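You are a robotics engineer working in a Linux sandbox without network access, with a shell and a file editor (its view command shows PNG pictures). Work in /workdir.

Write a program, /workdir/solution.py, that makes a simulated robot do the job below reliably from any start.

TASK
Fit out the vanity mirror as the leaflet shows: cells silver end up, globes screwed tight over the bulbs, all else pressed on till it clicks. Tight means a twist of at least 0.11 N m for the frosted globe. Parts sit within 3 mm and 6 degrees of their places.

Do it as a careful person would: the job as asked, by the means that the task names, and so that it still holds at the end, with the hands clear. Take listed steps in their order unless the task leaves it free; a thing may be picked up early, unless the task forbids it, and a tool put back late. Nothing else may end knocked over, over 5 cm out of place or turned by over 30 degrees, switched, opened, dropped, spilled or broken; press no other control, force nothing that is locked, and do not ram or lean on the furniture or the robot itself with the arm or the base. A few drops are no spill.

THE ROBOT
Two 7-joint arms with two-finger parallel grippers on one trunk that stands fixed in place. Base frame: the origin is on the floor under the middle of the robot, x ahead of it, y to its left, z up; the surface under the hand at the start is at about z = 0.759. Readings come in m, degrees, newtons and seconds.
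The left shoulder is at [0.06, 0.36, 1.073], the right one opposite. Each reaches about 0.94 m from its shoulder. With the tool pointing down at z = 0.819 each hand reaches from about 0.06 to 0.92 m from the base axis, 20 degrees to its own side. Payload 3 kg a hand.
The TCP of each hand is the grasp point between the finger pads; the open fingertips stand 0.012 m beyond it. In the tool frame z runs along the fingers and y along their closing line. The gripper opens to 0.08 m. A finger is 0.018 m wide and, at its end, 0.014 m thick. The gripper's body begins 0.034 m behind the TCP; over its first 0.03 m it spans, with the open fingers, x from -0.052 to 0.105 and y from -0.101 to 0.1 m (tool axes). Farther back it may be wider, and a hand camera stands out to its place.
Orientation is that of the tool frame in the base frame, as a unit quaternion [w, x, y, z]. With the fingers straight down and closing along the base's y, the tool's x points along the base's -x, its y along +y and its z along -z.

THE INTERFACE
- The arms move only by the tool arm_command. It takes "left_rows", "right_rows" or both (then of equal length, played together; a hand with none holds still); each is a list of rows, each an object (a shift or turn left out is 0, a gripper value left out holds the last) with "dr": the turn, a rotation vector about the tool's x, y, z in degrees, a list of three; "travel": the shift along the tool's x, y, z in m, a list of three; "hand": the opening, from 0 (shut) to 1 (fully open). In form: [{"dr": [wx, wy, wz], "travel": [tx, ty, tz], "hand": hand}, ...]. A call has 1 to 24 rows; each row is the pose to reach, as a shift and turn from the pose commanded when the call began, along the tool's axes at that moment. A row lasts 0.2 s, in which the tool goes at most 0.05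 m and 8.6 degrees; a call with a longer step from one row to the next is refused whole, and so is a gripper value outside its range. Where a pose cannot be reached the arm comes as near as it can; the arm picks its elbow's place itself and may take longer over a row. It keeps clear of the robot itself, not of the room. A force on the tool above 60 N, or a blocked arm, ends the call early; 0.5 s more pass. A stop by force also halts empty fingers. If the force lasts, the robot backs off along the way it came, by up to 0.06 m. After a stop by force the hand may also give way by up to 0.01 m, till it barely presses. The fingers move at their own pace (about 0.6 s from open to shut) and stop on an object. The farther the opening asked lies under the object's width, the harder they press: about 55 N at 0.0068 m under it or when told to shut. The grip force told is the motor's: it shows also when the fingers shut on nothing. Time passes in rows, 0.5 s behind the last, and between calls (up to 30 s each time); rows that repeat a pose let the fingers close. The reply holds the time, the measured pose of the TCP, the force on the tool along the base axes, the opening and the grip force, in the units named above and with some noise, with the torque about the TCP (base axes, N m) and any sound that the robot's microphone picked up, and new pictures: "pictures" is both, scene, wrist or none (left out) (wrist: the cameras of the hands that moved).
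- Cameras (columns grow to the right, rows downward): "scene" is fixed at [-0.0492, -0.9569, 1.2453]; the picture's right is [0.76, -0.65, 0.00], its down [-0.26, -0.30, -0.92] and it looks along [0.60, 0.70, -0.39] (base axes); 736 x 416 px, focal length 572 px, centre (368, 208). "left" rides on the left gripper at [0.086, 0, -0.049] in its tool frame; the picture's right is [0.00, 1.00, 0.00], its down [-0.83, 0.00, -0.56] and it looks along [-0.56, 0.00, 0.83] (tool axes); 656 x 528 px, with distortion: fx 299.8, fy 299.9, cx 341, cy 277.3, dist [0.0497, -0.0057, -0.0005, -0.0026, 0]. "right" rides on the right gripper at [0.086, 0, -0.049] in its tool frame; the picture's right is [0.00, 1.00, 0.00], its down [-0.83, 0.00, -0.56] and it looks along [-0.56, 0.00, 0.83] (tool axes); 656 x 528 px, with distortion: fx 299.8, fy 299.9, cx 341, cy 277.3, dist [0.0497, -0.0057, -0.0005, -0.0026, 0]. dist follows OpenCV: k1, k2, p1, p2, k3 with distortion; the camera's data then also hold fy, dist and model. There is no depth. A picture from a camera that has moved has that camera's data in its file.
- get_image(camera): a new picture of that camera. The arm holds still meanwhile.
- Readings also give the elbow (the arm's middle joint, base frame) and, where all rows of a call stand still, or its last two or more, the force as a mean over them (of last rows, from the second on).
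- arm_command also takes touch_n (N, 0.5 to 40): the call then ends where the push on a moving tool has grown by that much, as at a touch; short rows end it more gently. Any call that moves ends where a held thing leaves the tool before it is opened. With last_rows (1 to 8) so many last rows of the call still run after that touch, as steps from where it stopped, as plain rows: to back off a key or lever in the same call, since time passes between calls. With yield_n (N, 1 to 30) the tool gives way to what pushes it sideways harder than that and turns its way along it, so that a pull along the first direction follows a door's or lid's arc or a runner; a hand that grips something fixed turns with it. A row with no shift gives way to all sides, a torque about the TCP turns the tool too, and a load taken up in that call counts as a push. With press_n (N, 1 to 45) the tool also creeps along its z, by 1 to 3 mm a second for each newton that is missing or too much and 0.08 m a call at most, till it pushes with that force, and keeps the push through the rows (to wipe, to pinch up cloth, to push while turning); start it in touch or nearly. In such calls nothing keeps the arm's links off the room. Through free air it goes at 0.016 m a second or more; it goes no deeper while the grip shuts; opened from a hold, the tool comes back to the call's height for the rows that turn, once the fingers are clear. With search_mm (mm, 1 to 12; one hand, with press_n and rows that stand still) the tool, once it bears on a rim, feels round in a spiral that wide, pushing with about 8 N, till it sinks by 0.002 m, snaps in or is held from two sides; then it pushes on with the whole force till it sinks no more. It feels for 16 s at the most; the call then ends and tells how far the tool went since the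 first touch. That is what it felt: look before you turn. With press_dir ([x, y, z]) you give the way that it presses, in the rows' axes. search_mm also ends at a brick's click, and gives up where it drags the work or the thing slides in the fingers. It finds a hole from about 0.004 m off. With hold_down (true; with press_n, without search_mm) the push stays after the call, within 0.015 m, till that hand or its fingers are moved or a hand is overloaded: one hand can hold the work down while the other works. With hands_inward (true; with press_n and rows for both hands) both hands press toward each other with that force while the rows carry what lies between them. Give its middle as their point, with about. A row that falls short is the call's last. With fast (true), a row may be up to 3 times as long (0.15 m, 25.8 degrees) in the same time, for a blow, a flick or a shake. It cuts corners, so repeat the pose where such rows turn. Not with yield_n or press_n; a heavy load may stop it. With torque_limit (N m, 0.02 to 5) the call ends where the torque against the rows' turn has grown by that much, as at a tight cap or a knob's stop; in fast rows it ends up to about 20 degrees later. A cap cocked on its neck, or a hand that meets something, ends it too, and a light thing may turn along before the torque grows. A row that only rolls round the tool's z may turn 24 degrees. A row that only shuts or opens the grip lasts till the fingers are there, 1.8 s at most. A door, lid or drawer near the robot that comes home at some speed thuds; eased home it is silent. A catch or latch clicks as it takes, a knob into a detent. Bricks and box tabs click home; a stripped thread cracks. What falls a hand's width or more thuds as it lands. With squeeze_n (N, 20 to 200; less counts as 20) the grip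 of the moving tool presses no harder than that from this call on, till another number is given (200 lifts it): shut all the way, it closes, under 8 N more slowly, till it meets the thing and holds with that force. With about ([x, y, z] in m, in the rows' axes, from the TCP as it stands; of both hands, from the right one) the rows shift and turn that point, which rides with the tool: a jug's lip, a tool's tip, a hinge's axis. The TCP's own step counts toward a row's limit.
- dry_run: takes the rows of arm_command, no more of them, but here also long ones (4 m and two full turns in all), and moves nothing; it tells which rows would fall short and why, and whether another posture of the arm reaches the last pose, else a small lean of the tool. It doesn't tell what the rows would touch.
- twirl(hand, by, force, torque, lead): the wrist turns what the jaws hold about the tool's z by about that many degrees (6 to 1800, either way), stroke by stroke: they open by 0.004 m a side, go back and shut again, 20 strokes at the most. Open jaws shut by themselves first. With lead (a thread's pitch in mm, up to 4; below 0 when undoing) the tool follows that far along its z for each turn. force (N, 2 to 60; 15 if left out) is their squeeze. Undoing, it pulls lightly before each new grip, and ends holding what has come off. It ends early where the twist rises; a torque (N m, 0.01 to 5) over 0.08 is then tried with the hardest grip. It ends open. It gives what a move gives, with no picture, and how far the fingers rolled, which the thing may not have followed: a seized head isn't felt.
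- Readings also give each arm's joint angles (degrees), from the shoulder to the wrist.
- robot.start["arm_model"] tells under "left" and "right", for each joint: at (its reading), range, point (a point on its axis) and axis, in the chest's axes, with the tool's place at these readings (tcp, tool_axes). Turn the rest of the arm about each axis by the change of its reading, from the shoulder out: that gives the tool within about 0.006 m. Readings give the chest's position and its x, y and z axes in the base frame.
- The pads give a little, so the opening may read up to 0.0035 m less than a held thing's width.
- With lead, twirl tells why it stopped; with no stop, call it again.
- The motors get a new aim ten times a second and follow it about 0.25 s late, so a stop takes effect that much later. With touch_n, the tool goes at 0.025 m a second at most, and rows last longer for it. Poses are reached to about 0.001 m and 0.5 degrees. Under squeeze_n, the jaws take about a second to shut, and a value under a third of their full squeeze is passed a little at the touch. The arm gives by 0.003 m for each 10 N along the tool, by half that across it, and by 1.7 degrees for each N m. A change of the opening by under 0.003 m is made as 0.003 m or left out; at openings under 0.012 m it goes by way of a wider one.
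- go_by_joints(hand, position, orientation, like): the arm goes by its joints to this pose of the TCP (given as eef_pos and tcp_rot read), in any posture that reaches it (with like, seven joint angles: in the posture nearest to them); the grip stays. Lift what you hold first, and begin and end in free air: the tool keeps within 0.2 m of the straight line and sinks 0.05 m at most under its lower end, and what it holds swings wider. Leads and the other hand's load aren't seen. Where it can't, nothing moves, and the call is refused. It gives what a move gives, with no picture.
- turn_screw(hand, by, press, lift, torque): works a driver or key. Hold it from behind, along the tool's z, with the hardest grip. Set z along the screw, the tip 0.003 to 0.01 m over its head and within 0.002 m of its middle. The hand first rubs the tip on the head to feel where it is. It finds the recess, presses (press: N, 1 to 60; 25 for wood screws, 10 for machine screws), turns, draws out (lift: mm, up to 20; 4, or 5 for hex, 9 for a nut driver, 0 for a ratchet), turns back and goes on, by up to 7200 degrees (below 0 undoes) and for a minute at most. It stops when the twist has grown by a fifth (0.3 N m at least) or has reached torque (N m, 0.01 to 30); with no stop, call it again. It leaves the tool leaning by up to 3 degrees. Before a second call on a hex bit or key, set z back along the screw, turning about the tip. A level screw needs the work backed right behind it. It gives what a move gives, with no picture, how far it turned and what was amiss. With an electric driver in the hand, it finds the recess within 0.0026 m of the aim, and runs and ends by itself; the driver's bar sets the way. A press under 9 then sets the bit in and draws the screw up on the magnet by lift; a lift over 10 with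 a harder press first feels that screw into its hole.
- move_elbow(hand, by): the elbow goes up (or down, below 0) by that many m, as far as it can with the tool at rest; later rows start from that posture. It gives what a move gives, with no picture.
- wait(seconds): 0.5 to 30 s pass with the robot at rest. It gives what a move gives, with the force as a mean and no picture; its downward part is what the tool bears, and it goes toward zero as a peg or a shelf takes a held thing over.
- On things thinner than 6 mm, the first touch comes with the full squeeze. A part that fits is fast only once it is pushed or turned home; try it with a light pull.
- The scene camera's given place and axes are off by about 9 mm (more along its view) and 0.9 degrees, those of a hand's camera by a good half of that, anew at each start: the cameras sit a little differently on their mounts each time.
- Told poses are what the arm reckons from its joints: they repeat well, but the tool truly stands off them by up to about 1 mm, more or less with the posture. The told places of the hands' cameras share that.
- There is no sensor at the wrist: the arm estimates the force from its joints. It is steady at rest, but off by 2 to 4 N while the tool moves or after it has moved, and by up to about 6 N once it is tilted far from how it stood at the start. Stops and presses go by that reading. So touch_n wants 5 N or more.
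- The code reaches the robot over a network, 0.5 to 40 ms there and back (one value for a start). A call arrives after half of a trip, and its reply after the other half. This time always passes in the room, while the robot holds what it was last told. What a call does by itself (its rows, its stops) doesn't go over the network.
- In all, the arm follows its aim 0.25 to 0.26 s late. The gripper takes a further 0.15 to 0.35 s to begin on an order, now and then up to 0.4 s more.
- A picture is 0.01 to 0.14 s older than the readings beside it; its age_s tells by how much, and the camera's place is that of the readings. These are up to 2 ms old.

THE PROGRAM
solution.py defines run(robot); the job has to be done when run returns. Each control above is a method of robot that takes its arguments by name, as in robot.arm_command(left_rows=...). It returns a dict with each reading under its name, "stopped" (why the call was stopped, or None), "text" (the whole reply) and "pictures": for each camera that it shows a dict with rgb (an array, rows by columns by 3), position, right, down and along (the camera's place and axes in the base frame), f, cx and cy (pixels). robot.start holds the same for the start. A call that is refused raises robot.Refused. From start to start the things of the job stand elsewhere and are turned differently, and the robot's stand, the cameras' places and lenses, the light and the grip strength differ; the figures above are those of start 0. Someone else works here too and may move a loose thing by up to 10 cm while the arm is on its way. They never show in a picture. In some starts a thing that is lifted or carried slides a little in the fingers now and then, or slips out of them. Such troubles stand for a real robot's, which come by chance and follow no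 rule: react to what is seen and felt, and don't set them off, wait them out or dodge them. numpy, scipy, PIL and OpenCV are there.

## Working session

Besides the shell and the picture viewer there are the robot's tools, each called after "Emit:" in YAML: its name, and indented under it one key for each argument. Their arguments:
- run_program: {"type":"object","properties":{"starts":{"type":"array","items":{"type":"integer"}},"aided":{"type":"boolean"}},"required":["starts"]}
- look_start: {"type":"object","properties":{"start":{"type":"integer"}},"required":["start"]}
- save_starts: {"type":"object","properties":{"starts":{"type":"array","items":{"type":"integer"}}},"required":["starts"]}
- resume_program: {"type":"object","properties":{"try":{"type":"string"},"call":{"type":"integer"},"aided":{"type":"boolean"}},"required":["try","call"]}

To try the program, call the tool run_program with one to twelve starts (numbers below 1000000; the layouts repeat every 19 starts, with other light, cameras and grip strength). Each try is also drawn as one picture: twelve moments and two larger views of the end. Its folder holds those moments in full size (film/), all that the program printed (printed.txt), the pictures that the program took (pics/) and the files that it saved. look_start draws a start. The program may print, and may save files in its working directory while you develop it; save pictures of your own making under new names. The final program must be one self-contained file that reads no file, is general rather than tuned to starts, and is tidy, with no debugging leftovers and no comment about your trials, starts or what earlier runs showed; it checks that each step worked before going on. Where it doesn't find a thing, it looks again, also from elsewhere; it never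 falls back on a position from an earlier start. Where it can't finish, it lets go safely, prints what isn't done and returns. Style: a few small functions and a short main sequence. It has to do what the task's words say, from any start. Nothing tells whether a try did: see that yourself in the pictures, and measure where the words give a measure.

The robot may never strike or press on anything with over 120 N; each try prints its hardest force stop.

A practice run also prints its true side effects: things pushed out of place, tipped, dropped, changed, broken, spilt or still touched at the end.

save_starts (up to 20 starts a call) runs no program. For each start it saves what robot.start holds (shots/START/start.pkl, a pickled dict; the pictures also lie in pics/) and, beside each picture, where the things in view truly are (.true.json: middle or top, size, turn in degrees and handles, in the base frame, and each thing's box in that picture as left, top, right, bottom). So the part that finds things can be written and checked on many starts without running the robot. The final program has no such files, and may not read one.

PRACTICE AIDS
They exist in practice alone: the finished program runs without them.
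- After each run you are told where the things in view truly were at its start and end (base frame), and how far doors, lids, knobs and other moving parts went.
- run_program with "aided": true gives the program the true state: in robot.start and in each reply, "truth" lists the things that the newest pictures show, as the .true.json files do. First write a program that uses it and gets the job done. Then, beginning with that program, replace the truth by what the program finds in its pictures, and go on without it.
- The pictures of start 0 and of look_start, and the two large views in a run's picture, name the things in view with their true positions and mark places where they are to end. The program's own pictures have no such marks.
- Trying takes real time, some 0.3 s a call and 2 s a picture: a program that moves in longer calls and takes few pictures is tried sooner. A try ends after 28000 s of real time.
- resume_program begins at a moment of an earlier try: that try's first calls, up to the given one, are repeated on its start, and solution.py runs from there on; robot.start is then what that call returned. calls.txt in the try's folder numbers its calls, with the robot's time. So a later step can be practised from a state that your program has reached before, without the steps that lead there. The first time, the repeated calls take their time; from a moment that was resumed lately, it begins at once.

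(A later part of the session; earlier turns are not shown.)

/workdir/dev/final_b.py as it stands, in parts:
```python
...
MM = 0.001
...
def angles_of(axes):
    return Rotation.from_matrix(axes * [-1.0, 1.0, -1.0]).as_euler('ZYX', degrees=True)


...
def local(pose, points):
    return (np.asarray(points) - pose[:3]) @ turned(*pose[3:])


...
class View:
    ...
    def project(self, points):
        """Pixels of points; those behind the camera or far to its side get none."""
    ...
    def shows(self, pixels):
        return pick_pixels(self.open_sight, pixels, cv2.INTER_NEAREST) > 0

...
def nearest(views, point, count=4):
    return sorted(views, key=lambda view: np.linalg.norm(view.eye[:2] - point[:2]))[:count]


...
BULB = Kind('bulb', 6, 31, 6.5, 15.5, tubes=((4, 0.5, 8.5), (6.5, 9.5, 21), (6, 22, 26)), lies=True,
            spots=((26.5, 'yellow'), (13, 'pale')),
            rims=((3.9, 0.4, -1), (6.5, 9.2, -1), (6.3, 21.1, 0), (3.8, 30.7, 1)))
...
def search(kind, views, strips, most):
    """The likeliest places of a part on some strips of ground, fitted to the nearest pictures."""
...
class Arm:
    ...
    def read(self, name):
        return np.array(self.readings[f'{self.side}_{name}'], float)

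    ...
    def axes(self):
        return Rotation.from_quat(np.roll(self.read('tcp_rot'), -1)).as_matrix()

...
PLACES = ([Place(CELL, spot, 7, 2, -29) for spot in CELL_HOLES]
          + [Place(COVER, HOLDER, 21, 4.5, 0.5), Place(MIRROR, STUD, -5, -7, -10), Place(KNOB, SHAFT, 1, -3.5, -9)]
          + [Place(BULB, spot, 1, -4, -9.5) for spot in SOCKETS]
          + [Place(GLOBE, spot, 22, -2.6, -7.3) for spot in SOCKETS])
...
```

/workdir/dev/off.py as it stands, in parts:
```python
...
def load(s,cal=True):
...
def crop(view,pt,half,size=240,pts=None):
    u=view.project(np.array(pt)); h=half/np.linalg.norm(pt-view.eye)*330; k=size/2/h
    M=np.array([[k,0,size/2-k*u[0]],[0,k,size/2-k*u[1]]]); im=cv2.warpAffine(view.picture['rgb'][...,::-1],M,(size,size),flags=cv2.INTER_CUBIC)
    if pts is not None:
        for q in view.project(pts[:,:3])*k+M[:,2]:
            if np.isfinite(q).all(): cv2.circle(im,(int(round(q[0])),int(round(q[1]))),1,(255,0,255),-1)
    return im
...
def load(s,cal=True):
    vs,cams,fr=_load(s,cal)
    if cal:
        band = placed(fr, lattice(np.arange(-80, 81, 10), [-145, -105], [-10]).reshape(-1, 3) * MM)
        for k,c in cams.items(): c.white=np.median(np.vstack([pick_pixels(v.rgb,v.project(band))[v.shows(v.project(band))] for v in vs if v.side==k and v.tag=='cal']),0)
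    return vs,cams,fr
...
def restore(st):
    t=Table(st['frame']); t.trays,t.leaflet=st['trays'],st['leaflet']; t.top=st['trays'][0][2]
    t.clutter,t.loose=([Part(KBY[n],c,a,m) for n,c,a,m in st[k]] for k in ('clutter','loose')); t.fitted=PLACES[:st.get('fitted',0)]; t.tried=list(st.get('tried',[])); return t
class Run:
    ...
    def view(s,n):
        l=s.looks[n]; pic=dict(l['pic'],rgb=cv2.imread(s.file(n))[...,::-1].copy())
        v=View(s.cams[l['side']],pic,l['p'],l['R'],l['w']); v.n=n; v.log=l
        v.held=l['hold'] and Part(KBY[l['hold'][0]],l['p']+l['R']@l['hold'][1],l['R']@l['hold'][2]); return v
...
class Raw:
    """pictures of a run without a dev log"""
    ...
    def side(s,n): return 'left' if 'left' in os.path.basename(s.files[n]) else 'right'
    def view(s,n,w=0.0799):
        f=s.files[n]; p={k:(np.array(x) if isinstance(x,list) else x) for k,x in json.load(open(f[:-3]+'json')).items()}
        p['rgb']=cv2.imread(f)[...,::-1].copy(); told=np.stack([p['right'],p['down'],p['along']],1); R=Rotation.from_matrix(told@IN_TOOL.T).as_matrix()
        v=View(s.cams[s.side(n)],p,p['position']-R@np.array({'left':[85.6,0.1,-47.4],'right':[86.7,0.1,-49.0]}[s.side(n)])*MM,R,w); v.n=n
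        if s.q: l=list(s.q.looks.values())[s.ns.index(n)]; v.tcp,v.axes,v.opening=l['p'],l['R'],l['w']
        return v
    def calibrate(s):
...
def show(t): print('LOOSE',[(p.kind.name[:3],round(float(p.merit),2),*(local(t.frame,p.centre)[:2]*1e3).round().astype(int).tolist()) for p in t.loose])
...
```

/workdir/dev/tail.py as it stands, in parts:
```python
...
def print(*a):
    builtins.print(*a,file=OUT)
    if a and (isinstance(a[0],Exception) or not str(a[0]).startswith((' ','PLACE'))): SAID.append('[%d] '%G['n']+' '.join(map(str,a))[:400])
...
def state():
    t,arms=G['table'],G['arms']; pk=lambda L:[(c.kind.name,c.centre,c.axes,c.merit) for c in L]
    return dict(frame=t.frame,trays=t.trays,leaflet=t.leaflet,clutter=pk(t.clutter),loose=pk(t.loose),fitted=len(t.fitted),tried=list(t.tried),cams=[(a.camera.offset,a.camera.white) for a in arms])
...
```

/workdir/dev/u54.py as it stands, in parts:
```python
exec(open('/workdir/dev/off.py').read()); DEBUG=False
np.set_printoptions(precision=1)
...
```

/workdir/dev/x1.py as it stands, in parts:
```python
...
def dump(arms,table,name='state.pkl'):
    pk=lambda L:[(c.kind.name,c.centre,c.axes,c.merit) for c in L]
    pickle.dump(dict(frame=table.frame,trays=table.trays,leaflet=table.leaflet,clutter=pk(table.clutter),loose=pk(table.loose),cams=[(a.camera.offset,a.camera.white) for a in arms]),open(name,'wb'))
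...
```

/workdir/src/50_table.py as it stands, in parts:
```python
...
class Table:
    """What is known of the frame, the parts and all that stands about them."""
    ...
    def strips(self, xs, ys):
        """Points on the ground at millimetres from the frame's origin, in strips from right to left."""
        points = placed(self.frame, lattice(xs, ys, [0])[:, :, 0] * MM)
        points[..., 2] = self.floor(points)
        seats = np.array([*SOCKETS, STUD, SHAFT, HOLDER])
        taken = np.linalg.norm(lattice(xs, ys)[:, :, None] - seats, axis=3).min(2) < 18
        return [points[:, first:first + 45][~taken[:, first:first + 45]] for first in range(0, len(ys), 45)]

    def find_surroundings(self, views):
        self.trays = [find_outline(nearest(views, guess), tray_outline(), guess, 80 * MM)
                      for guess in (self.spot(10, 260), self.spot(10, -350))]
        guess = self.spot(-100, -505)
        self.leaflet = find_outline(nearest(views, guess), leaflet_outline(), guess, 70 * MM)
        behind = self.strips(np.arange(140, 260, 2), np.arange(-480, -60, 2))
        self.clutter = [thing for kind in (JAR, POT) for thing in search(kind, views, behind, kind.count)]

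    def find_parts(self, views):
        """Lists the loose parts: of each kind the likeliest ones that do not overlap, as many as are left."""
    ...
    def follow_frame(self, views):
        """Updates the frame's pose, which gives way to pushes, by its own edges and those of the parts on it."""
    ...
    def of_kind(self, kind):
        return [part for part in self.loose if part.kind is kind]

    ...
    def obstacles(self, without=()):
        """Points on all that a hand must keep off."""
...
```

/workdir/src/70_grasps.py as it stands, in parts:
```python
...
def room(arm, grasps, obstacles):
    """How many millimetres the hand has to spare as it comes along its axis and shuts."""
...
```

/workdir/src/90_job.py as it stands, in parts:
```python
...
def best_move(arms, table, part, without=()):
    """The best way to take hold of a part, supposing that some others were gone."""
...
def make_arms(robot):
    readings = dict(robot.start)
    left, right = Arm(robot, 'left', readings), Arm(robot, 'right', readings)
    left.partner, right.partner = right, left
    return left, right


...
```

```bash
cd /workdir && cat dev/tail.py && cat mont.py && cat > dev/u60.py <<'EOF'
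exec(open('/workdir/dev/off.py').read())
np.set_printoptions(precision=1)
arms=make_arms(Rb); r=Raw('045_start87'); fr=r.calibrate(); t=Table(fr); K=[1e3,1e3,1e3,1]
print([(n,r.side(n)[0]) for n in r.ns if n>560])
P=np.array([0.771,0.006,0.765]); print(local(fr,P)/MM)
ims=[]
for n in r.ns[-20:]:
    v=r.view(n); u=v.project(P)
    if v.shows(u): ims.append(cv2.putText(crop(v,P,0.11,320),str(n),(5,20),0,0.7,(0,255,255),2))
print(len(ims))
ims=ims[:8]; ims+= [ims[0]*0]*(8-len(ims))
cv2.imwrite('v/b87.png',np.vstack([np.hstack(ims[:4]),np.hstack(ims[4:])]))
EOF
python dev/u60.py
```

```text
# ================================================================ dev tail
import pickle, base64, traceback
DEBUG=True; ODD=[]; LOG=[]; ATTEMPTS=OPT.get('troubles',4)+1
np.set_printoptions(precision=1,suppress=True,linewidth=220)
G=dict(n=OPT.get('n0',0),states=[],looks=[],truth={},arms=None,table=None)
import builtins,io
OUT=io.StringIO(); SAID=[]
def print(*a):
    builtins.print(*a,file=OUT)
    if a and (isinstance(a[0],Exception) or not str(a[0]).startswith((' ','PLACE'))): SAID.append('[%d] '%G['n']+' '.join(map(str,a))[:400])
NAMES={'cell':CELL,'cover':COVER,'magni':MIRROR,'knob':KNOB,'bulb':BULB,'globe':GLOBE}
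def extra(r): return [l[:260] for l in r['text'].split('\n') if l and not l.startswith(('left_','right_','chest','t:','head'))]
class Counting:
    def __init__(s,r): s.r=r; s.start=r.start; s.Refused=r.Refused
    def __getattr__(s,k):
        def f(**a):
            out=getattr(s.r,k)(**a); G['n']+=1
            if k=='get_image' and out.get('truth'): G['truth']=out['truth']
            x=[l for l in extra(out) if 'as much as was asked' not in l and l!='heard: snap' and 'joints allow' not in l and 'stops so far' not in l] if k=='arm_command' else []
            if x: print('    [%d]'%G['n'],x)
            if OPT.get('verbose') and k=='arm_command':
                sd='left' if 'left_rows' in a else 'right'; print('    [%d]'%G['n'],sd,len(a[sd+'_rows']),np.array(out[sd+'_eef_pos'])*1e3,out[sd+'_joint angles'],out[sd+'_grip_width'],out[sd+'_contact_force'])
            return out
        return f
def state():
    t,arms=G['table'],G['arms']; pk=lambda L:[(c.kind.name,c.centre,c.axes,c.merit) for c in L]
    return dict(frame=t.frame,trays=t.trays,leaflet=t.leaflet,clutter=pk(t.clutter),loose=pk(t.loose),fitted=len(t.fitted),tried=list(t.tried),cams=[(a.camera.offset,a.camera.white) for a in arms])
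def mark(label):
    G['states'].append((G['n'],label,state())); print('    [%d] mark'%G['n'])
def save(): pickle.dump(dict(states=G['states'],looks=G['looks']),open('log.pkl','wb'))
_look=Arm.look
def look(self):
    v=_look(self); G['looks'].append(dict(n=G['n'],side=self.side,p=v.tcp,R=v.axes,w=v.opening,pic={k:x for k,x in v.picture.items() if k!='rgb'},truth=G['truth'],hold=self.hold and (self.hold.part.kind.name,self.hold.part.centre,self.hold.part.axes),frame=G['table'] and G['table'].frame)); return v
Arm.look=look
def true_of(kind,at):
    c=[t for t in G['truth'] if any(n in t['name'] and k is kind for n,k in NAMES.items())]
    return min(c,key=lambda t:np.linalg.norm(t['centre']-at),default=None)
def spy(arm,place): pass
def compare():
    t=G['table']; print('  LOOSE',[(p.kind.name[:3],round(float(p.merit),2),*(local(t.frame,p.centre)[:2]*1e3).round().astype(int).tolist()) for p in t.loose])
def restore(arms,st):
    K={k.name:k for k in KINDS+[JAR,POT]}; t=Table(st['frame']); t.trays,t.leaflet=st['trays'],st['leaflet']; t.top=t.trays[0][2]
    t.clutter,t.loose=([Part(K[n],c,a,m) for n,c,a,m in st[k]] for k in ('clutter','loose')); t.fitted=PLACES[:st.get('fitted',0)]; t.tried=st.get('tried',[])
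    for a,(o,w) in zip(arms,st['cams']): a.camera.offset,a.camera.white=o,w
    return t
def begin(robot):
    robot=Counting(robot); G['arms']=arms=make_arms(robot)
    if STATE:
        if 'left_eef_pos' not in arms[0].readings: arms[0].readings.update(robot.wait(seconds=0.5))
        G['table']=restore(arms,pickle.loads(base64.b64decode(STATE)))
    else: G['table']=get_bearings(arms)
    compare(); return arms,G['table']
def job(arms,table):
    if 'upto' in OPT: del PLACES[OPT['upto']:]
    while len(table.fitted)<len(PLACES): fit_next(arms,table)
    clear_hands(arms,table)
def run(robot):
    try: job(*begin(robot))
    except Trouble as e: print(e)
    except Exception: print(traceback.format_exc()[-900:].strip())
    G['table'] and mark('end'); save(); print('END fitted',G['table'] and len(G['table'].fitted),'calls',G['n'],'looks',len(G['looks']))
    open('log.txt','w').write(OUT.getvalue()); builtins.print(' | '.join(SAID)[-700:])
import sys,cv2,numpy as np
def mont(files,out,cols=2,scale=1,crop=None):
    ims=[]
    for f in files:
        im=cv2.imread(f) if isinstance(f,str) else f
        if crop: im=im[crop[1]:crop[3],crop[0]:crop[2]]
        if scale!=1: im=cv2.resize(im,None,fx=scale,fy=scale,interpolation=cv2.INTER_CUBIC if scale>1 else cv2.INTER_AREA)
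        ims.append(im)
    h=max(i.shape[0] for i in ims); w=max(i.shape[1] for i in ims)
    rows=(len(ims)+cols-1)//cols
    M=np.zeros((rows*h,cols*w,3),np.uint8)
    for k,i in enumerate(ims):
        M[k//cols*h:k//cols*h+i.shape[0],k%cols*w:k%cols*w+i.shape[1]]=i
    cv2.imwrite(out,M)
  calibration share 0.82 5 0.9947368421052631
  calibration share 0.84 4 0.9912280701754386
[(562, 'l'), (564, 'l'), (585, 'r'), (587, 'r'), (594, 'r'), (596, 'r'), (608, 'l'), (610, 'l'), (612, 'l'), (624, 'l'), (626, 'l'), (658, 'l'), (664, 'l'), (666, 'l'), (678, 'l'), (680, 'l'), (684, 'l'), (686, 'l'), (688, 'l'), (694, 'r'), (696, 'r'), (699, 'r'), (701, 'r'), (708, 'l'), (710, 'l'), (714, 'l'), (716, 'l'), (734, 'r'), (736, 'r'), (754, 'r'), (756, 'r'), (768, 'l'), (770, 'l'), (772, 'l'), (784, 'l'), (786, 'l'), (814, 'l'), (820, 'l'), (822, 'l'), (825, 'l'), (827, 'l'), (829, 'l'), (835, 'r'), (837, 'r'), (840, 'r'), (842, 'r'), (849, 'l'), (851, 'l'), (854, 'l'), (856, 'l'), (858, 'l'), (864, 'r'), (866, 'r'), (869, 'r'), (871, 'r'), (878, 'l'), (880, 'l'), (889, 'l'), (891, 'l'), (894, 'l'), (896, 'l'), (898, 'l'), (904, 'r'), (906, 'r'), (909, 'r'), (911, 'r'), (918, 'l'), (920, 'l'), (927, 'l'), (929, 'l'), (932, 'l'), (934, 'l'), (936, 'l'), (942, 'r'), (944, 'r'), (947, 'r'), (949, 'r'), (955, 'l'), (957, 'l'), (960, 'l'), (962, 'l'), (964, 'l'), (971, 'r'), (973, 'r'), (976, 'r'), (978, 'r'), (984, 'l'), (986, 'l'), (993, 'l'), (995, 'l'), (998, 'l'), (1000, 'l'), (1002, 'l'), (1008, 'r'), (1010, 'r'), (1014, 'r'), (1016, 'r'), (1022, 'l'), (1024, 'l'), (1030, 'l'), (1032, 'l'), (1035, 'l'), (1037, 'l'), (1039, 'l'), (1045, 'r'), (1047, 'r'), (1050, 'r'), (1052, 'r'), (1059, 'l'), (1061, 'l'), (1066, 'l'), (1068, 'l'), (1071, 'l'), (1073, 'l'), (1075, 'l'), (1081, 'r'),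 (1083, 'r'), (1086, 'r'), (1088, 'r'), (1094, 'l'), (1096, 'l'), (1099, 'l'), (1101, 'l'), (1103, 'l'), (1110, 'r'), (1112, 'r'), (1115, 'r'), (1117, 'r'), (1124, 'l'), (1126, 'l')]
[ 174.8 -224.7  -27. ]
11
```

View /workdir/v/b87.png

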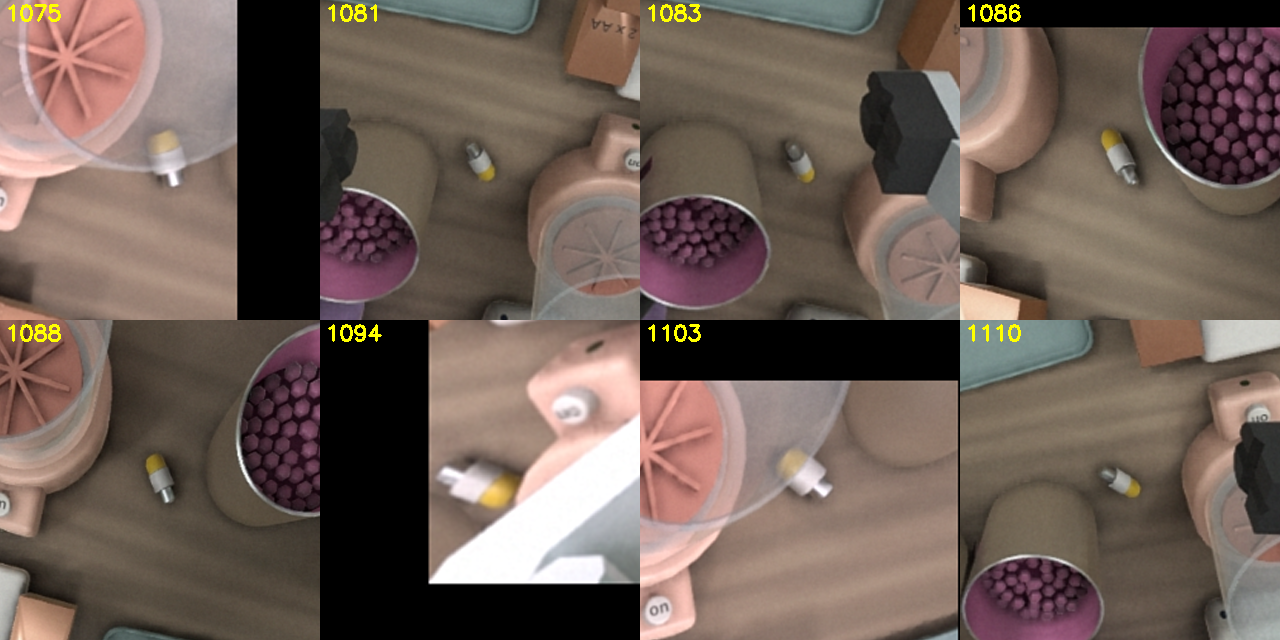

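```bash
cd /workdir && cat > dev/u61.py <<'EOF'
exec(open('/workdir/dev/off.py').read())
DEBUG=False
np.set_printoptions(precision=1)
arms=make_arms(Rb); r=Raw('045_start87'); fr=r.calibrate(); t=Table(fr); K=[1e3,1e3,1e3,1]
vs=[r.view(n) for n in r.survey]; t.find_surroundings(vs); t.find_parts(vs); show(t)
t.fitted=PLACES[:10]
for k,n0 in enumerate((820,849,889,927,955,993,1030,1066)):
    i=r.ns.index(n0); vs=[r.view(n) for n in r.ns[i:i+9]]
    t.follow_frame(nearest(vs,t.frame,3)); t.find_surroundings(vs); t.find_parts(vs); show(t)
    if k==0: print(t.frame*K,t.leaflet*K,t.top,[(c.kind.name,local(t.frame,c.centre)/MM) for c in t.clutter]); pickle.dump(dict(frame=t.frame,trays=t.trays,leaflet=t.leaflet,clutter=[(c.kind.name,c.centre,c.axes,c.merit) for c in t.clutter],loose=[(c.kind.name,c.centre,c.axes,c.merit) for c in t.loose],fitted=10,tried=[],cams=[(r.cams[s].offset,r.cams[s].white) for s in ('left','right')]),open('runs/045_start87/state.pkl','wb'))
    for b in t.of_kind(BULB):
      for lee in (0,2,5):
        t.leeway=lee
        m=best_move(arms,t,b); print(n0,lee,local(t.frame,b.centre)/MM,b.axes[:,2], m and (m.worth,m.purpose,m.arm.side,m.grasp[3:]))
EOF
python dev/u61.py
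```

```text
LOOSE [('glo', 0.93, -18, -345), ('glo', 0.93, -1, 204), ('glo', 0.92, -22, -265), ('glo', 0.9, -14, -425), ('glo', 0.89, 0, 284), ('glo', 0.88, 1, 364), ('bul', 0.81, -25, 132), ('bul', 0.8, -76, -247), ('bul', 0.78, 103, -304), ('cov', 0.75, 61, 203), ('bul', 0.75, 100, -232), ('bul', 0.74, 78, 239), ('cel', 0.68, 63, 333), ('mag', 0.66, 46, -381), ('bul', 0.62, 66, 383), ('kno', 0.62, 41, -282), ('cel', 0.6, 62, 272)]
LOOSE [('glo', 0.95, -17, -345), ('glo', 0.92, 35, -370), ('glo', 0.91, -1, 204), ('glo', 0.88, 0, 284), ('glo', 0.87, -13, -425), ('glo', 0.86, 1, 364), ('bul', 0.47, 85, -57)]
[616.4 245.3 792.   -5.1] [ 453.9 -241.9  759.    -6.2] 0.7589724257986403 [('jar', array([ 194.6, -132.7,   17.1])), ('pot', array([ 204.3, -390.1,    0.4])), ('pot', array([ 203.8, -291.2,    1.3]))]
820 0 [ 84.9 -56.6 -27.2] [1.  0.3 0. ] None
820 2 [ 84.9 -56.6 -27.2] [1.  0.3 0. ] None
820 5 [ 84.9 -56.6 -27.2] [1.  0.3 0. ] None
LOOSE [('glo', 0.95, -17, -345), ('glo', 0.92, -13, -425), ('glo', 0.91, 36, -370), ('glo', 0.9, -1, 204), ('glo', 0.86, 0, 284), ('glo', 0.86, 1, 364), ('bul', 0.44, 90, -29)]
849 0 [ 89.8 -29.2 -26.3] [ 0.5 -0.9  0. ] None
849 2 [ 89.8 -29.2 -26.3] [ 0.5 -0.9  0. ] None
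849 5 [ 89.8 -29.2 -26.3] [ 0.5 -0.9  0. ] (np.float64(-32.76807020629873), 'carry', 'left', array([ -2.5,   0. ,   0. ,  31.8,  12. , -30.6]))
LOOSE [('glo', 0.93, -17, -345), ('glo', 0.91, -12, -425), ('glo', 0.91, 36, -370), ('glo', 0.9, 1, 364), ('glo', 0.89, -1, 204), ('glo', 0.87, 0, 284), ('bul', 0.47, 100, -40)]
889 0 [ 99.7 -39.9 -27.5] [-0.3 -0.9  0. ] None
889 2 [ 99.7 -39.9 -27.5] [-0.3 -0.9  0. ] (np.float64(-17.28457849899926), 'carry', 'left', array([ -5.4,   0. ,   0. ,  32.5,  12. , -15.6]))
889 5 [ 99.7 -39.9 -27.5] [-0.3 -0.9  0. ] (np.float64(-17.28457849899926), 'carry', 'left', array([ -5.4,   0. ,   0. ,  32.5,  12. , -15.6]))
LOOSE [('glo', 0.93, 35, -369), ('glo', 0.93, -17, -345), ('glo', 0.91, -1, 204), ('glo', 0.89, -13, -424), ('glo', 0.89, 0, 284), ('glo', 0.82, 1, 364), ('bul', 0.47, 85, -55)]
927 0 [ 84.7 -55.3 -26.7] [0.9 0.3 0. ] None
927 2 [ 84.7 -55.3 -26.7] [0.9 0.3 0. ] None
927 5 [ 84.7 -55.3 -26.7] [0.9 0.3 0. ] (np.float64(-33.7620017333702), 'carry', 'left', array([  3.7,  15. ,   0. ,  14.1,   2.5, -32.1]))
LOOSE [('glo', 0.92, -17, -345), ('glo', 0.91, 36, -370), ('glo', 0.9, -13, -425), ('glo', 0.89, -1, 203), ('glo', 0.87, 0, 284), ('glo', 0.8, 1, 364), ('bul', 0.42, 90, -19)]
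955 0 [ 90.  -18.6 -26.2] [ 0.5 -0.9  0. ] None
955 2 [ 90.  -18.6 -26.2] [ 0.5 -0.9  0. ] None
955 5 [ 90.  -18.6 -26.2] [ 0.5 -0.9  0. ] (np.float64(-33.87791458266688), 'carry', 'left', array([ -2.3,   0. ,   0. ,  31.8,   4. , -31.2]))
LOOSE [('glo', 0.92, -17, -345), ('glo', 0.92, 36, -370), ('glo', 0.9, -1, 203), ('glo', 0.89, -13, -425), ('glo', 0.88, 1, 364), ('glo', 0.81, 0, 284), ('bul', 0.46, 90, -63)]
993 0 [ 90.  -62.6  -3.1] [-1.   0.1  0. ] (np.float64(3.1447616780570673), 'carry', 'left', array([354.9,   0. ,   0. ,  12.9,  12. ,   4.9]))
993 2 [ 90.  -62.6  -3.1] [-1.   0.1  0. ] (np.float64(3.1447616780570673), 'carry', 'left', array([354.9,   0. ,   0. ,  12.9,  12. ,   4.9]))
993 5 [ 90.  -62.6  -3.1] [-1.   0.1  0. ] (np.float64(3.1447616780570673), 'carry', 'left', array([354.9,   0. ,   0. ,  12.9,  12. ,   4.9]))
LOOSE [('glo', 0.92, 35, -370), ('glo', 0.91, -1, 204), ('glo', 0.9, -17, -345), ('glo', 0.9, -13, -424), ('glo', 0.86, 0, 284), ('glo', 0.8, 1, 364), ('bul', 0.42, 85, -56)]
1030 0 [ 85.2 -55.9 -26.9] [0.9 0.3 0. ] None
1030 2 [ 85.2 -55.9 -26.9] [0.9 0.3 0. ] None
1030 5 [ 85.2 -55.9 -26.9] [0.9 0.3 0. ] (np.float64(-34.62979146541399), 'carry', 'left', array([  3.7,  15. ,   0. ,  14.1,   4. , -32. ]))
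LOOSE [('glo', 0.95, -17, -345), ('glo', 0.91, 35, -370), ('glo', 0.9, -13, -425), ('glo', 0.9, -1, 204), ('glo', 0.9, 1, 364), ('glo', 0.87, 0, 284), ('bul', 0.44, -92, 0)]
1066 0 [-91.7   0.1 -24.4] [-1.   0.1  0. ] None
1066 2 [-91.7   0.1 -24.4] [-1.   0.1  0. ] (np.float64(-18.223526746308693), 'carry', 'right', array([172. ,  30. ,   0. ,  12.9,   4. , -16. ]))
1066 5 [-91.7   0.1 -24.4] [-1.   0.1  0. ] (np.float64(-18.223526746308693), 'carry', 'right', array([172. ,  30. ,   0. ,  12.9,   4. , -16. ]))
```

```bash
cd /workdir && cat > dev/u62.py <<'EOF'
exec(open('/workdir/dev/off.py').read())
DEBUG=False
np.set_printoptions(precision=1)
arms=make_arms(Rb); r=Raw('045_start87'); fr=r.calibrate(); t=restore(pickle.load(open('runs/045_start87/state.pkl','rb')))
for k,n0 in enumerate((820,849,889)):
    i=r.ns.index(n0); vs=[r.view(n) for n in r.ns[i:i+9]]
    t0=time.time(); f=search(BULB,vs,t.strips(np.arange(-150,300,2),np.arange(-540,640,2)),23)
    f.sort(key=lambda p:-p.merit); print(n0,round(time.time()-t0,1),[(round(float(p.merit),2),*(local(t.frame,p.centre)[:2]*1e3).round().astype(int).tolist()) for p in f[:6]])
    b=f[0]; t.loose=[p for p in t.loose if p.kind is not BULB]+[b]
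    for lee in (0,2,4,6):
        t.leeway=lee
        m=best_move(arms,t,b); print('  ',lee,local(t.frame,b.centre)/MM,b.axes[:,2], m and (round(m.worth,1),m.purpose,m.arm.side,m.grasp[3:],room(m.arm,m.grasp[None],t.obstacles([b]))))
EOF
python dev/u62.py; nproc
```

```text
820 6.1 [(0.65, 176, -225), (0.48, 233, -425), (0.44, 240, -417), (0.44, 76, 71), (0.44, -76, 83), (0.42, -77, 1)]
   0 [ 175.7 -225.2  -27.1] [0.8 0.6 0. ] None
   2 [ 175.7 -225.2  -27.1] [0.8 0.6 0. ] None
   4 [ 175.7 -225.2  -27.1] [0.8 0.6 0. ] None
   6 [ 175.7 -225.2  -27.1] [0.8 0.6 0. ] (np.float64(-40.8), 'drag', 'right', array([ 35.4,  -5. ,   0. ,   0. ,   7. , -33.3]), array([-7.3]))
849 6.4 [(0.65, 176, -225), (0.51, 183, 553), (0.5, 250, -400), (0.5, -77, 0), (0.47, 147, 520), (0.46, 248, -410)]
   0 [ 175.7 -225.2  -27.2] [0.8 0.6 0. ] None
   2 [ 175.7 -225.2  -27.2] [0.8 0.6 0. ] None
   4 [ 175.7 -225.2  -27.2] [0.8 0.6 0. ] None
   6 [ 175.7 -225.2  -27.2] [0.8 0.6 0. ] (np.float64(-41.1), 'drag', 'right', array([ 35.4,  -5. ,   0. ,   0. ,   7. , -33.6]), array([-7.4]))
889 6.9 [(0.64, 176, -225), (0.55, 225, 531), (0.53, 227, 553), (0.53, 185, 554), (0.52, 227, 543), (0.5, 229, 562)]
   0 [ 175.6 -225.3  -27.1] [0.8 0.6 0. ] None
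   2 [ 175.6 -225.3  -27.1] [0.8 0.6 0. ] None
   4 [ 175.6 -225.3  -27.1] [0.8 0.6 0. ] None
   6 [ 175.6 -225.3  -27.1] [0.8 0.6 0. ] None
2
```

```bash
cd /workdir && cat > dev/u63.py <<'EOF'
exec(open('/workdir/dev/off.py').read())
DEBUG=False
np.set_printoptions(precision=1)
r=Raw('045_start87'); fr=r.calibrate()
ims=[]
for n in r.ns:
    if 500<n<720:
        v=r.view(n); print(n,r.side(n),local(fr,v.tcp)/MM,angles_of(v.axes))
for n in (664,666):
    ims.append(r.view(n).picture['rgb'][...,::-1])
cv2.imwrite('v/b87b.png',np.hstack(ims))
EOF
python dev/u63.py; grep -n get_image runs/045_start87/calls.txt | sed -n 85,100p; sed -n 615,650p runs/045_start87/calls.txt
```

```text
512 left [-16.1 -94.  153.8] [-140.1  -32.7   32.7]
514 left [-14.5 -93.5 155.3] [-40.2 -32.6 -32.6]
516 left [-15.1 -93.8 154.6] [-90.  -45.2   0.1]
529 left [ 68.4 -77.7  91. ] [-80.3   0.1  -0.3]
531 left [ 69.6 -78.1  58.5] [-79.8  -0.4   0.2]
559 left [ 69.4 -78.1  91.3] [-80.3  -0.5  -0.2]
562 left [-25.7 131.7  92.4] [-89.1   0.    0.2]
564 left [-26.1 131.2  24.9] [-89.1  -0.   -0.3]
585 right [  35.8 -308.3   91.3] [169.8   0.    0.1]
587 right [  35.3 -308.7   31.2] [169.8   0.    0.1]
594 right [  22.1 -319.2   92. ] [79.5  0.2 -0.1]
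596 right [  23.3 -319.1   29.8] [79.6  0.2 -0.1]
608 left [-15.1 -93.7 151.7] [-139.6  -32.9   32.6]
610 left [-14.1 -93.3 152.6] [-40.1 -32.6 -33.1]
612 left [-14.5 -95.1 152.6] [-90.3 -45.3   0.6]
624 left [-68.   78.1  91.5] [-59.8  -0.1  -0.1]
626 left [-67.9  77.6  58.1] [-60.4  -0.1  -0.1]
658 left [-69.3  77.5  90.7] [-60.1   0.1  -0.1]
664 left [ 66.3 384.4  91.9] [-5.9 -0.1 -0.1]
666 left [ 66.3 383.3  36.7] [-5.4 -0.1 -0.1]
678 left [ 19.4 171.2 162.7] [-5.1 14.9 -0.1]
680 left [ 19.7 360.2 161.6] [-5.2 14.9 -0.1]
684 left [ 48.6 349.9 163.8] [174.6  22.2   0.3]
686 left [ 47.6 170.5 162.9] [174.5  22.1  -0.1]
688 left [ 48.6 -19.3 163.7] [175.   21.6   0.1]
694 right [  17.5 -219.9  161.7] [-5.1 15.1  0.1]
696 right [  13.5 -339.3  172.1] [-5.2 14.7 -0.2]
699 right [  49.1 -339.7  172.3] [174.6  22.1   0. ]
701 right [  47.2 -210.   163.6] [174.5  22.1   0. ]
708 left [ 73.9 -51.8  92. ] [-95.3  -0.2  -0.1]
710 left [ 74.9 -52.2  48.8] [-95.8  -0.2  -0. ]
714 left [ -22.6 -265.7   91. ] [-80.1   0.2  -0. ]
716 left [ -22.4 -265.3   40.7] [-80.1  -0.3  -0. ]
557:557 978.2 s get_image
559:559 983.2 s get_image
561:561 986.4 s get_image
572:572 1012.9 s get_image
574:574 1014.3 s get_image
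605:605 1045.6 s get_image
611:611 1065.9 s get_image
613:613 1069.0 s get_image
625:625 1096.0 s get_image
627:627 1097.9 s get_image
630:630 1104.2 s get_image
632:632 1105.7 s get_image
634:634 1107.7 s get_image
640:640 1122.9 s get_image
642:642 1124.4 s get_image
645:645 1130.5 s get_image
615 1075.9 s arm_command
616 1077.8 s arm_command
617 1078.8 s arm_command
618 1080.9 s arm_command
619 1084.0 s arm_command
620 1085.9 s arm_command
621 1088.0 s arm_command
622 1091.1 s arm_command
623 1092.7 s arm_command
624 1096.0 s arm_command
625 1096.0 s get_image
626 1097.9 s arm_command
627 1097.9 s get_image
628 1103.4 s arm_command
629 1104.1 s arm_command
630 1104.2 s get_image
631 1105.7 s arm_command
632 1105.7 s get_image
633 1107.6 s arm_command
634 1107.7 s get_image
635 1113.0 s arm_command
636 1115.1 s arm_command
637 1116.8 s go_by_joints
638 1118.6 s arm_command
639 1122.9 s arm_command
640 1122.9 s get_image
641 1124.4 s arm_command
642 1124.4 s get_image
643 1129.8 s arm_command
644 1130.5 s arm_command
645 1130.5 s get_image
646 1132.6 s arm_command
647 1132.6 s get_image
648 1138.0 s arm_command
649 1140.7 s arm_command
650 1141.9 s go_by_joints
```

View /workdir/v/b87b.png

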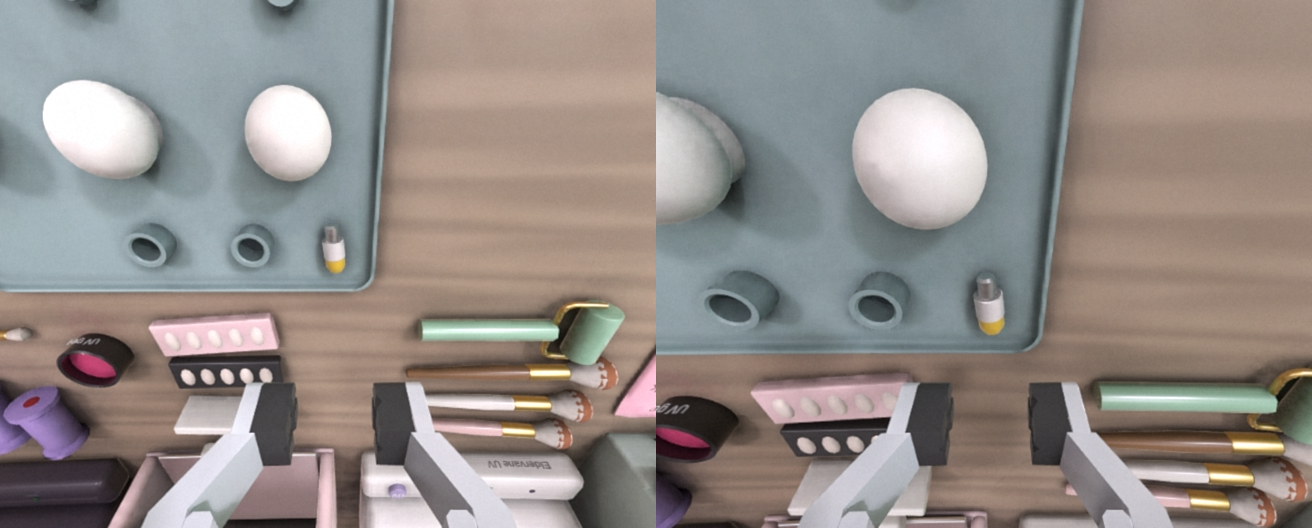

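```bash
cd /workdir && for d in runs/0[2-4]*_start*; do f=$d/log.txt; [ -f $f ] || f=$d/printed.txt; n=$(wc -l < $d/calls.txt 2>/dev/null); s=$(grep -o "the [a-z ]* slipped" $f | sed 's/the //; s/ slipped//' | tr '\n' ','); l=$(grep -c "left the tool" $f); e=$(grep -o "END fitted [0-9]*\|is fitted out\|not fitted" $f | tail -1); if [ "${n:-0}" -gt 500 ] || [ -n "$s" ]; then echo "${d#runs/} $n $s $l $e"; fi; done | sed 's/_start/:/; s/END fitted //' | paste -sd'|' | fold -w 220
```

```text
020:41 732  0 10|021:41 792  0 10|022:40 1012  0 17|022:41 805  0 10|022:43 1003 bulb, 1 17|022:44 1096  0 17|022:46 1124 bulb, 2 17|022:47 1095  0 17|022:48 866  0 17|027:41 1139  0 17|027:45 981 bulb, 2 17|027:49 949  
0 17|027:50 974  0 17|027:51 984  0 17|027:52 892  0 17|027:53 1001  0 17|027:54 1050  0 17|028:53 865  0 13|029:51 1048  0 14|030:53 971  0 16|031:53 1290  0 13|032:53 1055  0 17|033:53 1038  0 17|034:55 994 bulb, 2 17|
034:56 964  0 17|034:57 1059  0 17|034:58 972  0 17|034:59 1107  0 17|034:60 1118  1 17|034:61 1215 cell,bulb, 4 17|034:62 1147  0 17|035:56 502 cell,cover,magnifying mirror,knob, 0 5|035:58 361 cell, 0 1|036:56 724  0 1
1|037:56 787  0 11|038:56 1580  0 15|039:56 1654  0 15|040:64 1046  0 is fitted out|040:65 958 cell, 1 is fitted out|040:66 998  0 is fitted out|040:67 1078  0 is fitted out|040:68 1356 bulb, 1 is fitted out|040:69 1090 
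 0 is fitted out|040:70 1030  0 not fitted|040:71 1036  0 is fitted out|040:72 1033 bulb,bulb, 2 is fitted out|042:70 1058  0 10|045:73 1029  0 is fitted out|045:74 895  0 is fitted out|045:75 969  0 is fitted out|045:76
 1055  0 is fitted out|045:77 1114 bulb, 0 is fitted out|045:78 1157  0 is fitted out|045:79 1092  0 is fitted out|045:80 1307 bulb, 1 is fitted out|045:81 1063  0 is fitted out|045:82 1059  0 is fitted out|045:87 1064 b
ulb, 1 not fitted|045:89 1040  0 is fitted out
```

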